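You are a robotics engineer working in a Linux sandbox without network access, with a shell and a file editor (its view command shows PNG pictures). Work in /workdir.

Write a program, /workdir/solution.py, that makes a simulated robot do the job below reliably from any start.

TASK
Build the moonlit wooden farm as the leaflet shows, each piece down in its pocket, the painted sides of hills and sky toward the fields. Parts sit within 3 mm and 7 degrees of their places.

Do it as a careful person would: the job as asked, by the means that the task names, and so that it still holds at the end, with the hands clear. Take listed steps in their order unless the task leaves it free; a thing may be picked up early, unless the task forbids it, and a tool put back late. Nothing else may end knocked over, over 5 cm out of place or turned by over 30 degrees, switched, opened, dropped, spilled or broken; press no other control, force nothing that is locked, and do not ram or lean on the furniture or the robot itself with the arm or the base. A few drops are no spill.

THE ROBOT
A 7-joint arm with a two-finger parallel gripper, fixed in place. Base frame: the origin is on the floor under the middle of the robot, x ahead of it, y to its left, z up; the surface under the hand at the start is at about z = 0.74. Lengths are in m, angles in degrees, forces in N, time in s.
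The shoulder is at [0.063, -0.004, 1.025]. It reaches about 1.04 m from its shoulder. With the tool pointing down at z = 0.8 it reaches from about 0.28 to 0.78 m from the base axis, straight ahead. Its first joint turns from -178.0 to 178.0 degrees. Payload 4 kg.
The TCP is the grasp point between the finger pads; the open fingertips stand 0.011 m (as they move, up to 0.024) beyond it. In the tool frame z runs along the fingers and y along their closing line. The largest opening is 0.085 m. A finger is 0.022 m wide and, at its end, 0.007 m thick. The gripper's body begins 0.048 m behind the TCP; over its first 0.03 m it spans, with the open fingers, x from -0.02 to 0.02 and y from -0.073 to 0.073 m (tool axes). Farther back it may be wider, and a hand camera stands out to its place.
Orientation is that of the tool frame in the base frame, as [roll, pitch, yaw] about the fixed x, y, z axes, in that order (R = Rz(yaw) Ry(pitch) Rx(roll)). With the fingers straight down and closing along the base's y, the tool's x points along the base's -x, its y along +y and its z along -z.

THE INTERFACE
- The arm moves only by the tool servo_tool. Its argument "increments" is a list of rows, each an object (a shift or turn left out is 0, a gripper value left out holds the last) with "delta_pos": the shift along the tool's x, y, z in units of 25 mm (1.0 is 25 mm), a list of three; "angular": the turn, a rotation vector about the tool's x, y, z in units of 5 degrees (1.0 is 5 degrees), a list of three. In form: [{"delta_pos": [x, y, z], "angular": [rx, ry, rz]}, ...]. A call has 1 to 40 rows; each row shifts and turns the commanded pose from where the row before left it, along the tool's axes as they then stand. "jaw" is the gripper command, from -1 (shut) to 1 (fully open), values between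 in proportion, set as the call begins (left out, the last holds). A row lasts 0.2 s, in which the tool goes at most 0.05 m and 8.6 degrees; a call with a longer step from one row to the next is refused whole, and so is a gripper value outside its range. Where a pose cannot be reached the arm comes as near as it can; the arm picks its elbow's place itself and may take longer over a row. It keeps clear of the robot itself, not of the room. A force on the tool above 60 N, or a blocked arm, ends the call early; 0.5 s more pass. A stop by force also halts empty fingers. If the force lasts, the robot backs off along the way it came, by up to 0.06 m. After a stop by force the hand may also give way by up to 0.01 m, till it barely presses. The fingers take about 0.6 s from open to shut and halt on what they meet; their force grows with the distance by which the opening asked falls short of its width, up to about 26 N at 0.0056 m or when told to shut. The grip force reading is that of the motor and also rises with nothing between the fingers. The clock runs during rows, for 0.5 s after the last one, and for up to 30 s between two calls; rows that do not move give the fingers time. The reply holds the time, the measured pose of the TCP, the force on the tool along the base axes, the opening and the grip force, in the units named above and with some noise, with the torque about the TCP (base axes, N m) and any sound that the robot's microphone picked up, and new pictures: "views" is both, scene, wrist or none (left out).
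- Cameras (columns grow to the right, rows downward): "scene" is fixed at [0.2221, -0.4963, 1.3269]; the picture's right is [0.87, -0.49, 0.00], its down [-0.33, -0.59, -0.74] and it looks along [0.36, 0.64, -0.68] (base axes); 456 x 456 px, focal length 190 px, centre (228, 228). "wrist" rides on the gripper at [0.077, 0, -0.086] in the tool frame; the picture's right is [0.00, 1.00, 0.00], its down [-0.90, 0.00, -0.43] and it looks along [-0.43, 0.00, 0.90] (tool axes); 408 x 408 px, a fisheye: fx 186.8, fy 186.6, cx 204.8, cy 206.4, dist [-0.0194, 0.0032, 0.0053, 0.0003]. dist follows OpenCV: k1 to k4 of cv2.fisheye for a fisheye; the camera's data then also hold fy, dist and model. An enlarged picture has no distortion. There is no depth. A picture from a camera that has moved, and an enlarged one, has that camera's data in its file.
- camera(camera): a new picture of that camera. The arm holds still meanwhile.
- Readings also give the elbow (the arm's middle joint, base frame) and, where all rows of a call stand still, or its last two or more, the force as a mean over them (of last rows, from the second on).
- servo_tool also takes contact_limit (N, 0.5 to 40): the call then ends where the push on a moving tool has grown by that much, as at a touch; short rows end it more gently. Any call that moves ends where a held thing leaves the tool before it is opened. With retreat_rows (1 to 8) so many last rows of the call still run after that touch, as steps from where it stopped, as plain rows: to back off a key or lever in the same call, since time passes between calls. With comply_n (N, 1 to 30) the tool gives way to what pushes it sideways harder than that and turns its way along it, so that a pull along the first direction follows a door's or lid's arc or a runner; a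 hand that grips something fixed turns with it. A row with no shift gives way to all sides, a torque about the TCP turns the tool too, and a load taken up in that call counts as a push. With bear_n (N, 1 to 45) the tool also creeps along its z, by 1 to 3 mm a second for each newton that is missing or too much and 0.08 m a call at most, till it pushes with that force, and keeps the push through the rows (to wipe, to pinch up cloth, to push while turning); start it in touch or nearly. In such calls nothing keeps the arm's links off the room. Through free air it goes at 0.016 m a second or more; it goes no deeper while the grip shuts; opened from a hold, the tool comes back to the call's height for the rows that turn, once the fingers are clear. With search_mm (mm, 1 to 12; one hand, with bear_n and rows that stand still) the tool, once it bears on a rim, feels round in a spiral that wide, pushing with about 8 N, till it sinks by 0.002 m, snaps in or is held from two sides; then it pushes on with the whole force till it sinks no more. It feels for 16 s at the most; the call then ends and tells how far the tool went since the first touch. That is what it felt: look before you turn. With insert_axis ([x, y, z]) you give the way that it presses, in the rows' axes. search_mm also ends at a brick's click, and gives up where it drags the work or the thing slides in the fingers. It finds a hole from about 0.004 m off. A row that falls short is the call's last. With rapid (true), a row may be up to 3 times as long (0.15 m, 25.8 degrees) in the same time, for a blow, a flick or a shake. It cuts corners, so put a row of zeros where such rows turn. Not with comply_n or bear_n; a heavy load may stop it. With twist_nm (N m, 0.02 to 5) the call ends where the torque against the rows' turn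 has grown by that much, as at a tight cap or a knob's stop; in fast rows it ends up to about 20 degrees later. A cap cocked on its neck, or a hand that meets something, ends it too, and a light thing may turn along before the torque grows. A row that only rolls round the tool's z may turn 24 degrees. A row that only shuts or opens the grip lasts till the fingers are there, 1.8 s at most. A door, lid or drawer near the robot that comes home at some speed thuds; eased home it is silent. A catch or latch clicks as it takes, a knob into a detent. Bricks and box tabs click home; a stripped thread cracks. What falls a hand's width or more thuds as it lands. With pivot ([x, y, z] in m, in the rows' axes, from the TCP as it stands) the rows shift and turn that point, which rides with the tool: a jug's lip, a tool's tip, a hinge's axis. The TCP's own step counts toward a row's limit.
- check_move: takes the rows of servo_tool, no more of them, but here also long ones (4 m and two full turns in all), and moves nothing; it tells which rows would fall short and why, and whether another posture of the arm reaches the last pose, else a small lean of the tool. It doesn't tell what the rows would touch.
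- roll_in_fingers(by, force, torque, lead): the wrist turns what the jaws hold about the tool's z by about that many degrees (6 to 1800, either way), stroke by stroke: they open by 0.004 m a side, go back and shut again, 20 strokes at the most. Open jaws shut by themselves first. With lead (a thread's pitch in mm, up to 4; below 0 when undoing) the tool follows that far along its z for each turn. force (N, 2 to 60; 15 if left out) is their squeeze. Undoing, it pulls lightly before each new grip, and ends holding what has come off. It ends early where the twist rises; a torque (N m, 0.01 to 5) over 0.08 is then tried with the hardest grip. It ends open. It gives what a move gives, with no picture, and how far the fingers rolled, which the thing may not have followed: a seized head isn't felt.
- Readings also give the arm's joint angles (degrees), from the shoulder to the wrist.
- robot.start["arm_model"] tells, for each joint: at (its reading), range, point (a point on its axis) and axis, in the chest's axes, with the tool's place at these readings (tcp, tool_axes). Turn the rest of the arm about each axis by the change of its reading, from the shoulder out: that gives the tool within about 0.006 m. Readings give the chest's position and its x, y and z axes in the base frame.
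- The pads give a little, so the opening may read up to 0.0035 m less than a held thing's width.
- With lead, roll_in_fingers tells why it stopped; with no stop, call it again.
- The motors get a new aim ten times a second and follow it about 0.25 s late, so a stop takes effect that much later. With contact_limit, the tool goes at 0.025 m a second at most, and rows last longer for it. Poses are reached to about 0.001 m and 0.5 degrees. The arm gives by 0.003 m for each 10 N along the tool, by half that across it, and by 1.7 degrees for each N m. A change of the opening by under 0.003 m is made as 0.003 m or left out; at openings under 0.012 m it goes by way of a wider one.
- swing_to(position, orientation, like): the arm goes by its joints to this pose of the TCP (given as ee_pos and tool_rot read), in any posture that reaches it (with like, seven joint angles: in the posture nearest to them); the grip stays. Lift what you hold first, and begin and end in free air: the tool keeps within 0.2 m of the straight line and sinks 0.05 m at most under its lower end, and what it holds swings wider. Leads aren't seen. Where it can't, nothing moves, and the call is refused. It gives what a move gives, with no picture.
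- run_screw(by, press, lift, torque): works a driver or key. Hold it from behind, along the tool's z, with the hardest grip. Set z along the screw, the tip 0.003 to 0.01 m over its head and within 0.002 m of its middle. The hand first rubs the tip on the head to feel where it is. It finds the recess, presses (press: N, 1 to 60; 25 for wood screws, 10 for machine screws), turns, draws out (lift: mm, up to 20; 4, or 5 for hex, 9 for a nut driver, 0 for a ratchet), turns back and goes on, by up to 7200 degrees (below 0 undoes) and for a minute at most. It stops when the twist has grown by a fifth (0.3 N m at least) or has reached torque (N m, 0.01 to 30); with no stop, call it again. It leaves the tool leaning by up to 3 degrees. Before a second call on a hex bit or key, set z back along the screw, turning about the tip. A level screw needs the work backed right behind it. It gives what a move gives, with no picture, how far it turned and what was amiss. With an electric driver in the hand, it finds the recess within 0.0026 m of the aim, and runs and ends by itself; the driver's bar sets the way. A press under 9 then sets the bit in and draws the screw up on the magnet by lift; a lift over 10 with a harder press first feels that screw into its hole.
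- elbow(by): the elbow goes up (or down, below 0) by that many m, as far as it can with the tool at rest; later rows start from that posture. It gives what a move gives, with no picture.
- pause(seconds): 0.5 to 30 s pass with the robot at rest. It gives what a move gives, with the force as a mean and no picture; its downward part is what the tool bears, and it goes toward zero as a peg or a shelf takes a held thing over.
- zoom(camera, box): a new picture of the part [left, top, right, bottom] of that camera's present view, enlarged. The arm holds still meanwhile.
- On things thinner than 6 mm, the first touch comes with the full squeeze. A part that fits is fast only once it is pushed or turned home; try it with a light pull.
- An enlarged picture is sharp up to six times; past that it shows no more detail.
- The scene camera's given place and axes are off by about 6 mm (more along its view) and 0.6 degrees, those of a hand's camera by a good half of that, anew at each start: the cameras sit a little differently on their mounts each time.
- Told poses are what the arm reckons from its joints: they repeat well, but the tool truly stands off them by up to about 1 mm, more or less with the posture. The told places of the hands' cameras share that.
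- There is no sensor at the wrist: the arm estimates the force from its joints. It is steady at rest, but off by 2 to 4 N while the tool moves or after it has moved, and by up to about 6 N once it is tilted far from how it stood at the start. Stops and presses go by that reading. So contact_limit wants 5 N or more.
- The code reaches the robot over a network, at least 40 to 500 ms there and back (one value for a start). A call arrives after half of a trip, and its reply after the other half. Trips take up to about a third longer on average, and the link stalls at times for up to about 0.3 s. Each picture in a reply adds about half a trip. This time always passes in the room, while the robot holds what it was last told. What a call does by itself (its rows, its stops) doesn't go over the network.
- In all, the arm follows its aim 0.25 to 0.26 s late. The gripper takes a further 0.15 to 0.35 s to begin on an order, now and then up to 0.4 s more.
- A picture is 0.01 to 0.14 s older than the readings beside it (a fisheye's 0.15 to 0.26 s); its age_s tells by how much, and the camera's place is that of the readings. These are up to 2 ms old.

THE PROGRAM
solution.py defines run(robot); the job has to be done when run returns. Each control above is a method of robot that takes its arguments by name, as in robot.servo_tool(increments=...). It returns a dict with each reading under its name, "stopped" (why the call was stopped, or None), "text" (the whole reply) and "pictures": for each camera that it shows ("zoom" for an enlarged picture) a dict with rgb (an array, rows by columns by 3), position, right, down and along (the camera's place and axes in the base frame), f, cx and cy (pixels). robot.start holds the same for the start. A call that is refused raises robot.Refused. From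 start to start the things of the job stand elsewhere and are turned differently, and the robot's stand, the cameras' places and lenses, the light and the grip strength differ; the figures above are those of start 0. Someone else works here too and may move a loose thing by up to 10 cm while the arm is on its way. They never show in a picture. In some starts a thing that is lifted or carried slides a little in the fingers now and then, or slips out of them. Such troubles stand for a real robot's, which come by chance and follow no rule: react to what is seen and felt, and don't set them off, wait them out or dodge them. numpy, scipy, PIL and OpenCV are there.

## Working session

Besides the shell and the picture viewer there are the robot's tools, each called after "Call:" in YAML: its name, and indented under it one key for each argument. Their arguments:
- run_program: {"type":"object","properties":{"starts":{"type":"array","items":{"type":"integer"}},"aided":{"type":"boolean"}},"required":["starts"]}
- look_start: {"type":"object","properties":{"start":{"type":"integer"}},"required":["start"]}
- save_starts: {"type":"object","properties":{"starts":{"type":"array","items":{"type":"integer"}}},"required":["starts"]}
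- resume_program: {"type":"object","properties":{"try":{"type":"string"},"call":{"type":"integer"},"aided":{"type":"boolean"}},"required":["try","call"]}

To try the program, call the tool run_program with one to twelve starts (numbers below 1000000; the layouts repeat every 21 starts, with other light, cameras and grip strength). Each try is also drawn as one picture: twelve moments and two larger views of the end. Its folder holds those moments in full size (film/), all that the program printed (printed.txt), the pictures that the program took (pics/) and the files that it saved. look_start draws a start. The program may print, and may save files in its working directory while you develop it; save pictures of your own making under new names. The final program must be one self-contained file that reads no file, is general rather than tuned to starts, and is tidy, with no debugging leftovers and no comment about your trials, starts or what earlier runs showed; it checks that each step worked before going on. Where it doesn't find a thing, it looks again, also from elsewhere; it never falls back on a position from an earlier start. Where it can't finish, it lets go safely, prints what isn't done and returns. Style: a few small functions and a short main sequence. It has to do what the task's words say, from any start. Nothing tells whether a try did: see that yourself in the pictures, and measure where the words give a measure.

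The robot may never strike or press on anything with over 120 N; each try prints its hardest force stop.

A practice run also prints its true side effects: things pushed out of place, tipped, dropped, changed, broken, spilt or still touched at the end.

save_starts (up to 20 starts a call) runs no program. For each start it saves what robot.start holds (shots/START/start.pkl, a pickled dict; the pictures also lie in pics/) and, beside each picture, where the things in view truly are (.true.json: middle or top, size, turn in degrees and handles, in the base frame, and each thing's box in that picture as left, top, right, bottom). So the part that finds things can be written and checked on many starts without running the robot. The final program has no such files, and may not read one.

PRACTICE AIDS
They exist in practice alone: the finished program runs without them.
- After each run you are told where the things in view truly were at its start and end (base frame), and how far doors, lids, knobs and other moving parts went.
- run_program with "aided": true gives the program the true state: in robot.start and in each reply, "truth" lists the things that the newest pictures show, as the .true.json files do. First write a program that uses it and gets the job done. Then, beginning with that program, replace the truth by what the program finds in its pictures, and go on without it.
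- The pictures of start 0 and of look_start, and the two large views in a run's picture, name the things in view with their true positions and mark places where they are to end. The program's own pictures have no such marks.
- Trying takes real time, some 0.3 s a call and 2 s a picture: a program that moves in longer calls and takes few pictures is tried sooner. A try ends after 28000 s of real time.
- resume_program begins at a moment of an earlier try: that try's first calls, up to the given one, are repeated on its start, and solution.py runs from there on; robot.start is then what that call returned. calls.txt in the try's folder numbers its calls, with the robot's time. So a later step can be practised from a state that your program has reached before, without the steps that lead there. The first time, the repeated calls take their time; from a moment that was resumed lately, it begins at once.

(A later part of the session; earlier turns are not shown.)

```bash
cd /workdir && wc -l src/*.py && cat src/80_job.py
```

```text
   97 src/10_geometry.py
  114 src/20_kit.py
   73 src/30_view.py
  118 src/40_board.py
  141 src/45_pieces.py
   80 src/47_scene.py
  211 src/50_arm.py
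   59 src/60_plan.py
   64 src/70_setup.py
  342 src/80_job.py
 1299 total
# ---------------------------------------------------------------- building

# Where a piece is tried, in turn, around the place at which its pocket is seen.
PECKS = np.vstack([np.zeros((2, 3)), ring(0.9, 0, 4), ring(1.7, 0, 7)]) * MM


class Builder:
    def __init__(self, robot):
        self.arm = Arm(robot)
        self.eye = Eye(self.arm)
        self.scene = explore(self.arm, self.eye)
        self.held = self.grasp = self.origin = None
        self.sky_aside = False
        keep("board", "", self.scene.board, [])  # DEV

    # moving about

    def headroom(self, relief, tool, gap):
        """How far the hand and what it holds are above the things around, at this pose."""
        points = hand_points(round(gap, 3))
        if self.held:
            points = np.vstack([points, apply(inverse(self.grasp), self.held.shape.cloud)])
        points = apply(tool, points)
        return (points[:, 2] - relief.at(points, 4)).min()

    def above(self, tool, gap=None):
        """The lowest pose straight above, at which the hand is clear of everything."""
        room = self.headroom(self.scene.relief(self.held), tool, gap or self.arm.gap)
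        return shift(z=max(0, 0.015 - room)) @ tool

    def go(self, target, gap=None, rest=3):
        """Goes up, across and down to the target, no higher than what is in the way demands."""
        arm, relief = self.arm, self.scene.relief(self.held)
        ends = [frame(pose[:3, :3], (*pose[:2, 3], 0)) for pose in (arm.aim, target)]
        height = 0.012 - min(self.headroom(relief, pose, max(gap or 0, arm.gap)) for pose in ends + arm.way(*ends, 12 * MM))
        corners = [shift(z=max(height, pose[2, 3])) @ end for pose, end in zip((arm.aim, target), ends)]
        if height > arm.aim[2, 3] + 2 * MM:
            arm.travel(corners[0], pace=25 * MM)
        arm.travel(corners[1], *[target] * int(height > target[2, 3]), rest=rest, **({"jaw": jaw(gap)} if gap else {}))

    def turn_hand(self, twist):
        """Makes a large twist of the empty hand in the free air over the fields."""
        arm = self.arm
        if arm.needs_swing(twist):
            self.go(arm.pose_at(np.r_[apply(self.scene.board, (-0.05, 0, 0.21)), 0, 0, 0, arm.twist(arm.aim)]), rest=0)
            arm.twist_to(twist)

    # looking

    def look_around(self):
        """Surveys the table again for the pieces that aren't where they were."""
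        scene = self.scene
        self.turn_hand(0)
        self.go(self.eye.vantage(apply(scene.board, (-0.1, 0, 0)), 0.4 * Z), 0.085, rest=0)
        views = survey(self.arm, self.eye, scene.board, SURVEY)
        for piece in scene.pieces:
            if piece.pose is not None and piece not in scene.seated.values():
                if likeness(piece.shape, piece.pose, showing(views, piece.shape, piece.pose), scene.ground) < 0.3:
                    note("  gone", piece.name)  # DEV
                    piece.pose = None
        scene.search(views, scene.pieces)

    def close_ups(self, piece):
        ends = [0] if piece.shape.size[1] < 0.2 else (-0.09, 0.09)
        radius = min(piece.shape.radius + 0.025, 0.085)
        return [self.eye.zoom(apply(piece.pose, piece.shape.middle + end * Y), radius) for end in ends]

    def viewpoints(self, piece, twist):
        """Poses within reach from which nothing hides the piece."""
        arm, others, peak = self.arm, self.scene.relief(piece), np.r_[piece.middle[:2], piece.top]
        outward = apply(turn(Z, arm.bearing(peak)), -Y)
        for aside in ((0, 0.08), (0, -0.08), (-0.08, 0), (0.06, 0), (0, 0)):
            for lean, height in ((0, 0.16), (20, 0.16), (-15, 0.16), (35, 0.16), (-15, 0.23)):
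                tool = arm.pose_at(np.r_[peak + height * Z, lean * outward, twist])
                tool = self.above(shift(*(tool[:2, :2] @ aside)) @ tool @ shift(*-self.eye.place[:3, 3]), 0.07)
                sight = np.linspace(peak, (tool @ self.eye.place)[:3, 3], 60)
                if (sight[:, 2] > others.at(sight, 2)).all() and arm.posture(tool) is not None:
                    yield tool
                    break
        yield self.eye.vantage(peak, 0.35 * Z, twist)

    def inspect(self, piece, twist):
        """Finds a piece anew in close-ups from two sides, and returns them."""
        self.turn_hand(twist)
        views = []
        for tool in itertools.islice(self.viewpoints(piece, twist), 2):
            self.go(tool, 0.07)
            views += self.close_ups(piece)
        before = piece.pose  # DEV
        score, piece.pose = fit_resting(piece.shape, piece.pose, views, self.scene.ground, 0.01)
        keep("inspect", piece.name, piece.pose, views)  # DEV
        if piece.shape.radius < 0.05 or score < 0.45:
            piece.pose = None
            self.scene.search(views, [piece], 0.85)
        if piece.pose is None:
            raise Failed(f"the {piece.name} is not where it was")
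        note("  inspect", score, piece.score, vec(inverse(self.scene.board) @ piece.pose)[:3], "tilt", round(angle(Z, piece.pose[:3, 2])), "moved", apart(before, piece.pose)[0] * 1000)  # DEV
        return views

    def check_grasp(self):
        """Measures how the piece sits in the fingers."""
        piece, tool, ground = self.held, self.arm.pose, self.scene.ground
        piece.pose = tool @ inverse(self.grasp)
        views = self.close_ups(piece)
        firm = fit_piece(piece.shape, piece.pose, views, ground, (0.5, 0.5, 0.15, 0.3, 0.3, 0.2), (3, 1.5, 1), tool[:3, :3])
        slid = fit_piece(piece.shape, piece.pose, views, ground, (4, 0.5, 4, 0.5, 6, 0.3), (12, 8, 5, 3, 1.5, 1), tool[:3, :3])
        scores = [likeness(piece.shape, pose, views, ground) for pose in (firm, slid)]
        pose = slid if scores[1] > scores[0] + 0.07 else firm
        note("  inhand", *scores, "SLID" * (pose is slid), "foot", tool[:3, :3].T @ (pose - piece.pose)[:3, 3] * 1000, "rot", vec(inverse(tool) @ pose @ inverse(piece.pose) @ tool)[3:], "alt", tool[:3, :3].T @ (slid - firm)[:3, 3] * 1000, "gap", self.arm.gap * 1000); keep("held0", piece.name, piece.pose, views); keep("held", piece.name, pose, views)  # DEV
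        piece.pose, self.grasp = pose, inverse(pose) @ tool

    def fit_pockets(self, plank, empty, point, radius=0.07):
        """The pose of the board or the rack by the rims of the empty pockets around a point, or None."""
        view = self.eye.zoom(point, radius)
        view.hidden += cv2.dilate(view.silhouette([solid for piece in self.scene.pieces for solid in piece.solids()]), np.ones((5, 5)))
        pose, _, share = fit_board([view], plank, self.eye.mount, (4, 2, 1, 1), (1, 1, 0.1, 0.01, 0.01, 0.1), FIXED, empty)
        note("  board", share, vec(inverse(plank) @ pose)[[0, 1, 2, 5]].round(2).tolist()); keep("plank", "", pose, [view])  # DEV
        return pose if share > 0.6 else None

    def check_board(self, point):
        """Measures where the board is, and looks for it from higher up if it has been moved."""
        scene, empty = self.scene, self.scene.empty_pockets()
        board = self.fit_pockets(scene.board, empty, point)
        if board is None:
            back = self.arm.aim
            self.go(self.eye.vantage(scene.board[:3, 3], 0.36 * Z, self.arm.twist(back)))
            self.held.pose = self.arm.pose @ inverse(self.grasp)
            for guess in (scene.board, match_board(self.eye.zoom(scene.board[:3, 3], 0.25), empty)):
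                board = self.fit_pockets(guess, empty, guess[:3, 3], 0.15) if board is None else board
        if board is None:
            raise Failed("the board is not in sight")
        scene.move_board(board)

    def check_place(self, place, twin):
        """Holds the piece beside its place and measures both; returns the pose in which it will sit."""
        scene, arm, shape = self.scene, self.arm, self.held.shape
        seat = scene.seat(place)
        home = seat @ twin @ self.grasp
        aside = 0.025 * seat[:3, 0] if shape.folds == 1 else -0.045 * unit(home[:3, 0] * (1, 1, 0))
        self.go(self.above(shift(*aside + (shape.sink + 0.012) * Z) @ home))
        self.check_grasp()
        point = seat[:3, 3] + min(shape.size[1] / 2, 0.08) * unit(home[:3, 0] * (1, 1, 0))
        if place == "rack":
            rack = self.fit_pockets(scene.rack, ["sky"], point)
            scene.rack = scene.rack if rack is None else rack
        else:
            self.check_board(point)
        if place in STACKED:
            base = scene.seated[STACKED[place][0]]
            views = self.close_ups(base)
            views[0].hidden += views[0].silhouette(self.held.solids())
            before = base.pose  # DEV
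            base.pose = fit_piece(base.shape, base.pose, views, scene.ground, (0.5, 0.5, 0.05, 0.3, 0.3, 1), (3, 2, 1, 1))
            note("  base", likeness(base.shape, base.pose, views, scene.ground), vec(inverse(before) @ base.pose)); keep("base", base.name, base.pose, views)  # DEV
        return scene.seat(place) @ twin

    def check_seat(self, piece, seat):
        """Looks whether the piece just released sits home."""
        arm, ground = self.arm, self.scene.ground
        arm.travel(shift(z=piece.top + 0.054 - arm.pose[2, 3]) @ arm.aim, pace=20 * MM, rest=3)
        views = self.close_ups(piece)
        piece.pose = fit_piece(piece.shape, seat, views, ground, (0.3, 0.3, 0.5, 0.5, 0.5, 1), (5, 3, 1.5, 1))
        score = likeness(piece.shape, piece.pose, views, ground)
        note("  seat", score, vec(inverse(seat) @ piece.pose)); keep("seat", piece.name, piece.pose, views)  # DEV
        if score < 0.3 or apart(piece.pose, seat)[0] > 4 * MM or angle(piece.pose[:3, 2], seat[:3, 2]) > 6:
            raise Failed(f"the {piece.name} does not sit home")
        piece.pose = seat

    # handling

    def pick(self, piece, plan, views):
        """Takes a last look at the piece from just above it, and grips it."""
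        arm, gap, ground = self.arm, plan.width + PICK_ROOM, self.scene.ground
        self.turn_hand(arm.twist(piece.pose @ plan.grasp))
        rise = piece.top - apply(piece.pose @ plan.grasp, hand_points(gap))[:, 2].min()
        self.go(self.above(shift(z=rise + 0.025) @ piece.pose @ plan.grasp, gap), gap)
        last = self.close_ups(piece)
        before = piece.pose  # DEV
        piece.pose = fit_piece(piece.shape, piece.pose, views + last, ground, (5, 5, 0.3, 0.01, 0.01, 3), (3, 1.5, 1))
        score = likeness(piece.shape, piece.pose, last, ground)
        keep("hover", piece.name, piece.pose, last)  # DEV
        if score < 0.25:
            raise Failed(f"the {piece.name} has moved")
        tool = piece.pose @ plan.grasp
        upward = unit(Z - tool[2, 1] * tool[:3, 1]) * (rise + 0.006)
        arm.travel(shift(*upward) @ tool, pace=10 * MM)
        arm.press(-upward, 10)
        if apart(arm.pose, tool)[0] > 3 * MM:
            raise Failed(f"the fingers met something beside the {piece.name}")
        arm.grip(0)
        note("  grip", score, apart(before, piece.pose)[0] * 1000, "gap", arm.gap * 1000, plan.width * 1000, vec(inverse(tool) @ arm.pose))  # DEV
        if abs(arm.gap - plan.width) > 4 * MM:
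            arm.grip(max(gap, arm.gap + RELEASE_ROOM))
            raise Failed(f"the fingers missed the {piece.name}")
        off = inverse(tool) @ arm.pose
        self.held, self.origin = piece, piece.pose
        self.grasp = plan.grasp @ shift(off[0, 3], 0, off[2, 3]) @ turn(Y, np.degrees(off[0, 2]))

    def lower(self, seat, depth, force):
        """Lowers the held piece over this depth into a pose; tells whether it got all the way down."""
        arm, home = self.arm, seat @ self.grasp
        self.go(self.above(shift(z=depth + 0.008) @ home), rest=0)
        arm.settle(shift(z=depth + 0.003) @ home, inverse(self.grasp)[:3, 3])
        first = home[:3, :3].T @ (arm.pose @ inverse(self.grasp) - seat)[:3, 3] * 1000  # DEV
        arm.press(-(depth + 0.006) * Z, force)
        note("  down", "n", arm.attempts, first[:2], home[:3, :3].T @ (arm.pose @ inverse(self.grasp) - seat)[:3, 3] * 1000, arm.state["wrist_force"], "j3", arm.state["joint angles"][2], "MISS" * int(arm.pose[2, 3] - home[2, 3] > 2.5 * MM))  # DEV
        if arm.gap < 4 * MM:
            raise Failed(f"the {self.held.name} has slipped out")
        return arm.pose[2, 3] - home[2, 3] < 2.5 * MM

    def release(self):
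        piece, self.held = self.held, None
        piece.pose = self.arm.pose @ inverse(self.grasp)
        self.arm.grip(max(self.arm.gap + RELEASE_ROOM, 0.0135))

    def insert(self, place, twin):
        """Puts the held piece into its place; where it lands on the rim, it is lifted and tried anew."""
        piece = self.held
        for peck in PECKS:
            seat = self.check_place(place, twin)
            if self.lower(shift(*peck) @ seat, RACK_DEPTH if place == "rack" else piece.shape.sink, 14):
                self.release()
                return self.check_seat(piece, seat)
        raise Failed(f"the {piece.name} does not go in")

    def put_down(self, target):
        self.go(self.above(target @ self.grasp))
        self.check_grasp()
        depth = max(0, self.scene.ground.at(target[:3, 3]) - apply(target, self.held.shape.points)[:, 2].min())
        for peck in PECKS[:1 if depth < 4 * MM else None]:
            if self.lower(shift(*peck) @ target, depth, 10):
                break
        self.release()

    # choosing what to do

    def free_spots(self, piece):
        """Level places on the mat with the most room around them."""
        relief = self.scene.relief(piece)
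        room = cv2.distanceTransform(np.uint8(np.abs(relief.heights - TABLE_Z - MAT_TOP) < MM), cv2.DIST_L2, 5)
        for _ in range(2):
            cell = np.array(np.unravel_index(room.argmax(), room.shape))
            cv2.circle(room, cell[::-1].tolist(), 50, 0, -1)
            yield shift(*(cell - Relief.CELLS // 2) * Relief.CELL, TABLE_Z + MAT_TOP)

    def plan_aside(self, piece):
        """A move to a free spot: upright if possible, else lying so that it can be stood up next."""
        shape, relief, spots = piece.shape, self.scene.relief(piece), list(self.free_spots(piece))

        def targets(rest):
            rest = rest @ shift(*-shape.middle)
            rest = shift(z=-apply(rest, shape.points)[:, 2].min()) @ rest
            return [spot @ turn(Z, yaw) @ rest for spot in spots for yaw in range(0, 360, 30)]

        plan = plan_move(self.arm, relief, shape, piece.pose, targets(shape.rests[0]), 55)
        if plan and plan.cost < 260:
            return plan
        for rest in sorted(shape.rests[1:], key=lambda rest: -rest[2, 2]):
            for target in targets(rest):
                after = plan_move(self.arm, relief, shape, target, targets(shape.rests[0]), 55)
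                twins = shape.twins if shape.folds else [turn(Z, flip - np.degrees(np.arctan2(piece.pose[2, 1], piece.pose[2, 0]))) for flip in (0, 180)]
                first = after and after.cost < 260 and plan_move(self.arm, relief, shape, piece.pose, [target @ twin for twin in twins], 55)
                if first:
                    return first
        return plan

    def plan_into(self, piece, place):
        if piece is self.scene.sky and piece.pose[:3, 0] @ self.scene.board[:3, 0] < 0:
            piece.pose = piece.pose @ turn(Z, 180)
        targets = [self.scene.seat(place) @ twin for twin in piece.shape.twins]
        return plan_move(self.arm, self.scene.relief(piece), piece.shape, piece.pose, targets, 20)

    def behind_sky(self, piece):
        x, y, _ = apply(inverse(self.scene.seat("rack")), piece.middle)
        return piece.shape.radius < 0.05 and -0.05 < x < 0.13 and abs(y) < 0.2

    def bring(self, piece, place, twist=0.0):
        """Moves a piece into a place, or else does something that makes this possible; tells whether it is there."""
        views = self.inspect(piece, twist)
        plan = self.plan_into(piece, place)
        if plan:
            note("  plan", plan.cost, vec(plan.grasp)[:3], "pitch", angle(-Z, plan.grasp[:3, 2]), "twist", round(self.arm.twist(piece.pose @ plan.grasp)), round(self.arm.twist(plan.target @ plan.grasp)))  # DEV
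            self.pick(piece, plan, views)
            self.insert(place, inverse(self.scene.seat(place)) @ plan.target)
            return True
        plan = self.plan_aside(piece)
        if plan:
            note("  plan ASIDE", plan.cost, vec(plan.grasp)[:3], "pitch", angle(-Z, plan.grasp[:3, 2]), "tilt", angle(Z, plan.target[:3, 2]))  # DEV
            self.pick(piece, plan, views)
            self.put_down(plan.target)
        elif self.behind_sky(piece) and not self.sky_aside:
            note("  SKY ASIDE")  # DEV
            self.sky_aside = self.bring(self.scene.sky, "olive hill")
        else:
            raise Failed(f"the {piece.name} can't be reached")
        return False

    def advance(self, place):
        """One try at filling a place."""
        scene, pieces = self.scene, self.scene.loose(kind(place))
        if any(piece.pose is None for piece in pieces + [scene.sky]):
            self.look_around()
        plans = {piece: self.plan_into(piece, place) for piece in pieces if piece.pose is not None}
        if not plans:
            raise Failed(f"the {kind(place)} is not in sight")
        piece = min(plans, key=lambda piece: plans[piece].cost if plans[piece] else 1000 - piece.pose[2, 2])
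        if self.sky_aside and not self.behind_sky(piece):
            note("  SKY BACK")  # DEV
            self.sky_aside = not self.bring(scene.sky, "rack")
        elif self.bring(piece, place, self.arm.twist(piece.pose @ plans[piece].grasp) if plans[piece] else 0):
            scene.seated[place] = piece

    def recover(self):
        """Gets the hand empty after a step that failed."""
        try:
            if self.held and self.arm.gap > 4 * MM:
                self.put_down(self.origin)
        except Failed:
            pass
        if self.held:
            self.arm.grip(self.arm.gap + 0.015)
            self.held.pose, self.held = None, None


def run(robot):
    builder = Builder(robot)
    for place in STEPS:
        for _ in range(6):
            if place in builder.scene.seated or place in STACKED and STACKED[place][0] not in builder.scene.seated:
                break
            if len(LOG) > 420: break  # DEV
            note("STEP", place)  # DEV
            try:
                builder.advance(place)
            except Failed as trouble:
                note("  FAILED", trouble)  # DEV
                builder.recover()
                if "reached" in str(trouble):
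                    break
    builder.go(builder.eye.vantage(apply(builder.scene.board, (-0.1, 0, 0)), 0.35 * Z, builder.arm.twist(builder.arm.aim)), rest=2)
    builder.eye.zoom(builder.scene.board[:3, 3], 0.15)  # DEV
    print("not done:", [place for place in STEPS if place not in builder.scene.seated])
```

```bash
cd /workdir && cat src/50_arm.py src/60_plan.py
```

```text
# ---------------------------------------------------------------- the arm

DOWN = turn(X, 180)


def jaw(gap):
    return float(np.clip(gap / 0.0425 - 1, -1, 1))


def fingertips(gap):
    """How far the fingertips stand beyond the TCP at this opening."""
    return np.sqrt(0.057 ** 2 - (gap / 2 - 0.005) ** 2) - 0.0325


def finger_links(gap):
    """The fingers in the tool's frame, as solids between two rectangles each."""
    tip, half = fingertips(gap) / MM, gap / 2 / MM
    levels = [(11, half, half + 7, tip), (11.5, half, half + 7, tip - 5), (12, half, half + 13.5, tip - 6),
              (12, half, half + 14, tip - 38), (20, half, half + 31, tip - 46), (20, 0, 64 + 0.3 * half, -58 - 0.6 * half),
              (20, 0, 50 + 0.5 * half, -100)]
    cuts = [box((-x, x), (inner, outer), [z]) for x, inner, outer, z in levels]
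    return [np.vstack(pair) * (1, side, 1) for pair in zip(cuts, cuts[1:]) for side in (1, -1)]


@functools.lru_cache(None)
def hand_points(gap):
    """Points all over the fingers, the cameras and the wrist."""
    cameras = [box((-57, 102), (-19, 19), (-122, -82)), box((35, 82), (-47, 47), (-168, -135))]
    points = [ring(39 if behind < 170 else 48, -behind) * MM for behind in (*range(100, 200, 10), *range(200, 360, 25))]
    for corners in finger_links(gap) + cameras:
        grid = corners.reshape(2, 2, 2, 3)
        for _ in range(3):
            count = 2 + int(np.abs(grid[1] - grid[0]).max() / (5 * MM if corners[:, 2].max() > -0.03 else 10 * MM))
            grid = np.linspace(grid[0], grid[1], count, axis=2)
        points.append(grid[np.pad(np.zeros(np.array(grid.shape[:3]) - 2, bool), 1, constant_values=True)])
    return np.vstack(points)


class Arm:
    """Moves the tool between poses and knows which poses it can reach."""

    def __init__(self, robot):
        self.robot, self.state = robot, robot.start
        self.aim = self.pose
        model = robot.start["arm_model"]
        chest = frame(np.transpose(robot.start["chest axes"]), robot.start["chest position"])
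        self.rest, self.limits = np.radians(model["at"]), np.radians(model["range"]) + (0.07, -0.07)
        self.hinges, self.axes = apply(chest, model["point"]), unit(np.array(model["axis"]) @ chest[:3, :3].T)
        self.tool = chest @ frame(np.transpose(model["tool_axes"]), model["tcp"])

    @property
    def pose(self):
        return frame(Rotation.from_euler("xyz", self.state["tool_rot"], degrees=True).as_matrix(), self.state["ee_pos"])

    @property
    def gap(self):
        return self.state["finger_gap"]

    def forward(self, joints):
        """The tool's pose and the Jacobian at these joint angles."""
        chain, hinges, axes = np.eye(4), [], []
        for hinge, axis, change in zip(self.hinges, self.axes, joints - self.rest):
            hinges.append(apply(chain, hinge))
            axes.append(chain[:3, :3] @ axis)
            rotation = cv2.Rodrigues(axis * change)[0]
            chain = chain @ frame(rotation, hinge - rotation @ hinge)
        pose = chain @ self.tool
        return pose, np.vstack([np.cross(axes, pose[:3, 3] - hinges).T, 0.3 * np.transpose(axes)])

    def twist(self, pose):
        """How far the hand is turned from having its camera on the side away from the robot."""
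        heading = np.degrees(np.arctan2(pose[1, 0] + pose[0, 1], pose[0, 0] - pose[1, 1]))
        return (heading - self.bearing(pose[:3, 3]) + 180) % 360 - 180

    def coordinates(self, pose):
        """A pose as position, lean from the vertical, and twist."""
        return np.r_[pose[:3, 3], unit(np.cross(-Z, pose[:3, 2])) * angle(-Z, pose[:3, 2]), self.twist(pose)]

    def pose_at(self, where):
        return shift(*where[:3]) @ turn(where[3:6], 1) @ turn(Z, self.bearing(where[:3]) + where[6]) @ DOWN

    def bearing(self, point):
        return np.degrees(np.arctan2(*(point - self.hinges[0])[1::-1]))

    def posture(self, pose):
        """Joint angles (degrees) that reach the pose with the elbow up, or None."""
        joints = np.radians([self.bearing(pose[:3, 3]), 35, 0, 80, 0, 65, self.twist(pose)])
        ease = np.array([1, 1, 0.2, 1, 1, 1, 1])
        for _ in range(25):
            reached, jacobian = self.forward(joints)
            error = np.r_[pose[:3, 3] - reached[:3, 3], 0.3 * cv2.Rodrigues(pose[:3, :3] @ reached[:3, :3].T)[0].ravel()]
            if np.linalg.norm(error) < MM:
                inside = (joints > self.limits[:, 0]).all() and (joints < self.limits[:, 1]).all()
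                return np.degrees(joints) if inside and joints[3] > np.radians(14) else None
            jacobian = jacobian * ease
            step = jacobian.T @ np.linalg.solve(jacobian @ jacobian.T + 1e-4 * np.eye(6), error) * ease
            joints = joints + step * min(1, 0.5 / np.abs(step).max())
        return None

    def way(self, start, end, pace):
        """The poses, a row apart, on a way that eases in and out and is straight but for rounding the robot's base."""
        a, b = self.coordinates(start), self.coordinates(end)
        base = self.hinges[0, :2]
        nearest = min(np.linalg.norm(a[:2] - base), np.linalg.norm(b[:2] - base), 0.27)
        for count in itertools.count(max(1, int(apart(start, end)[0] / pace), int(apart(start, end)[1] / 8))):
            speeds = np.minimum(np.minimum(np.arange(count), np.arange(count)[::-1]) + 1, 3)
            stops = a + (b - a) * (np.cumsum(speeds) / speeds.sum())[:, None]
            stops[:, :2] = base + unit(stops[:, :2] - base) * np.linalg.norm(stops[:, :2] - base, axis=1)[:, None].clip(nearest)
            poses = [self.pose_at(stop) for stop in stops]
            if (np.array([apart(p, q) for p, q in zip([start] + poses, poses)]) <= (pace, 8.2)).all():
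                return poses

    def move(self, *targets, pace=45 * MM, rest=0, **options):
        """Goes through the targets and rests for some rows. Returns why it was stopped, or None."""
        poses = [self.aim]
        for target in targets:
            poses += self.way(poses[-1], target, pace)
        steps = [inverse(p) @ q for p, q in zip(poses, poses[1:])] + [np.eye(4)] * rest
        rows = [{"delta_pos": (step[:3, 3] / 0.025).tolist(),
                 "angular": (Rotation.from_matrix(step[:3, :3]).as_rotvec(degrees=True) / 5).tolist()} for step in steps]
        for first in range(0, len(rows), 40):
            self.state = self.robot.servo_tool(increments=rows[first:first + 40], **options)
            if self.state["stopped"] and "as was asked" not in self.state["stopped"] or "reach" in self.state["text"]: note("  STOP", self.state["stopped"], self.state["wrist_force"], [l for l in self.state["text"].split("\n") if l.split(":")[0] not in self.state])  # DEV
            if self.state["stopped"]:
                break
        distance, degrees = apart(self.pose, poses[-1])
        if (distance > 3 * MM or degrees > 1.5) and not options.get("contact_limit"): note("  SHORT", distance * 1000, degrees, self.state["joint angles"])  # DEV
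        self.aim = poses[-1] if distance < 1.8 * MM and degrees < 0.9 and not self.state["stopped"] else self.pose
        return self.state["stopped"]

    def travel(self, *targets, **options):
        """Moves through what should be free air."""
        if self.move(*targets, **options):
            raise Failed(self.state["stopped"])

    def settle(self, target, point):
        """Goes to the target and, as the arm moves in coarse steps, lines a point of the tool up by slight tilts."""
        self.travel(target, pace=6 * MM)
        for attempt in range(8):
            lever = self.pose[:3, :3] @ point
            miss = (apply(target, point) - apply(self.pose, point)) * (1, 1, 0)
            if np.linalg.norm(miss) < (0.25 + 0.03 * attempt) * MM:
                break
            if np.linalg.norm(miss) > 0.75 * MM or attempt % 3 == 2 or apart(self.aim, target)[1] > 1.5:
                self.travel(shift(*miss) @ self.aim)
            else:
                self.travel(about(self.aim[:3, 3], turn(np.cross(lever, miss), np.degrees(1 / (lever @ lever)))) @ self.aim)
        self.attempts = attempt  # DEV

    def press(self, way, force):
        """Shifts the tool slowly along the way until it meets this force, and eases off again."""
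        target = shift(*way) @ self.aim
        stopped = self.move(target, pace=max(1.5 * MM, np.linalg.norm(way) / 14), contact_limit=force)
        short = (target[:3, 3] - self.pose[:3, 3]) @ unit(way)
        reached = shift(*-short * unit(way)) @ target
        self.aim = reached if stopped else target
        if not stopped and short > MM:
            self.move(reached)

    def needs_swing(self, twist):
        return abs(twist - self.twist(self.aim)) > 45 or abs(self.state["joint angles"][2]) > 22

    def twist_to(self, twist):
        """Makes a large twist on the spot by the joints, which also brings the elbow back up."""
        target = self.pose_at(np.r_[self.coordinates(self.aim)[:6], twist])
        joints = self.posture(target) if self.needs_swing(twist) else None
        if joints is None:
            return
        try:
            self.state = self.robot.swing_to(
                position=target[:3, 3].tolist(), like=joints.tolist(),
                orientation=Rotation.from_matrix(target[:3, :3]).as_euler("xyz", degrees=True).tolist())
        except self.robot.Refused:
            return
        self.aim = self.pose if self.state["stopped"] else target

    def grip(self, gap):
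        self.move(rest=1, jaw=jaw(gap))


class Eye:
    """The hand camera."""

    def __init__(self, arm):
        self.arm, self.lens = arm, View(arm.robot.start["pictures"]["wrist"])
        self.place = inverse(arm.pose) @ self.lens.told
        self.mount, self.gain = np.eye(4), 1.0

    def view(self, picture):
        view = View(picture, self.mount, self.gain)
        view.hidden = view.silhouette([apply(self.arm.pose, link) for link in finger_links(self.arm.gap)])
        return view

    def wide(self):
        return self.view(self.arm.robot.camera(camera="wrist")["pictures"]["wrist"])

    def zoom(self, point, radius):
        """An enlarged picture of what lies within radius of the point."""
        camera = self.arm.pose @ self.place @ self.mount
        middle = self.lens.project(point, camera)
        half = np.clip(0.9 * self.lens.focal[0] * np.arctan(radius / np.linalg.norm(point - camera[:3, 3])), 30, 110)
        middle = middle.clip(half, len(self.lens.rgb) - half)
        box = np.r_[middle - half, middle + half].round().astype(int).tolist()
        return self.view(self.arm.robot.zoom(camera="wrist", box=box)["pictures"]["zoom"])

    def vantage(self, point, offset, twist=0.0):
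        """The tool pose that puts the camera at point + offset, with the point well clear of the fingers."""
        lean = unit(np.cross(Z, offset)) * angle(Z, offset)
        return self.arm.pose_at(np.r_[point + offset, lean, twist]) @ turn(Y, 15) @ shift(*-self.place[:3, 3])


# ---------------------------------------------------------------- choosing a grasp

Plan = namedtuple("Plan", "cost grasp width target")
PICK_ROOM, RELEASE_ROOM = 8 * MM, 5 * MM


def grasps(shape, pose, lean):
    """The ways to hold a piece with the hand leaning so far at most, as lists of variants of one direction.

    A variant is a cost, the tool's pose in the piece's frame, and the width.
    """
    level = np.degrees(np.arctan2(pose[2, 1], pose[2, 0])) * (pose[2, 2] < 0.999)
    sides = (90, 270) if shape.folds else level + np.arange(0, 360, 15)
    for (yaw, width, y, z), side, pitch in itertools.product(shape.holds, sides, (-5, 5, *range(-180, 180, 10))):
        tool = shift(0, y * MM, z * MM) @ turn(Z, yaw + side) @ DOWN @ turn(Y, pitch)
        if angle(-Z, (pose @ tool)[:3, 2]) < lean and abs((pose @ tool)[2, 1]) < (0.6 if shape.folds else 0.2):
            yield sorted(((0.3 * (12 - bite) ** 2 + 5 * abs(aside), tool @ shift(aside * MM, 0, bite * MM - fingertips(width * MM)),
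                           width * MM) for bite in (12, 8, 4.5, 2.5, 0) for aside in (0, 6, -6)), key=lambda variant: variant[0])


def plan_move(arm, relief, shape, pose, targets, lean):
    """The easiest way to take a piece and put it at one of the targets, the hand leaning so far at most there; or None."""
    cramped, reachable = {}, {}

    def tightness(tool, gap):
        key = (tool.round(3) + 0).tobytes(), gap
        if key not in cramped:
            points = apply(tool, hand_points(gap))
            cramped[key] = next((cost for around, cost in ((1, np.inf), (2, 50), (4, 20), (7, 7))
                                 if (points[:, 2] - relief.at(points, around)).min() < 1.2 * MM), 0)
        return cramped[key]

    def reaches(tool):
        key = (tool.round(2) + 0).tobytes()
        if key not in reachable:
            reachable[key] = all(arm.posture(shift(z=rise) @ tool) is not None for rise in (0.04, 0))
        return reachable[key]

    ways = []
    for variants in grasps(shape, pose, 65):
        pick = pose @ variants[0][1]
        first = arm.twist(pick)
        for target in targets:
            place = target @ variants[0][1]
            if -place[2, 2] > np.cos(np.radians(lean + 1)):
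                last = arm.twist(place)
                turning = 0.12 * abs(last - first) + 0.04 * abs(first - arm.state["joint angles"][6]) + (first ** 4 + last ** 4) / 70 ** 4
                leaning = 100 * (1 + pick[2, 2] + abs(pick[2, 1])) + 120 * (1 + place[2, 2]) + 0.7 * angle(-Z, place[:3, 2])
                ways.append((turning + leaning, variants, target))
    best = Plan(np.inf, None, None, None)
    for effort, variants, target in sorted(ways, key=lambda way: way[0]):
        for cost, grasp, width in variants:
            if effort + cost < best.cost and tightness(pose @ grasp, width + PICK_ROOM) < np.inf:
                cost += effort + tightness(pose @ grasp, width + PICK_ROOM) + tightness(target @ grasp, width + RELEASE_ROOM)
                if cost < best.cost and reaches(pose @ grasp) and reaches(target @ grasp):
                    best = Plan(cost, grasp, width, target)
    return best if best.cost < np.inf else None
```

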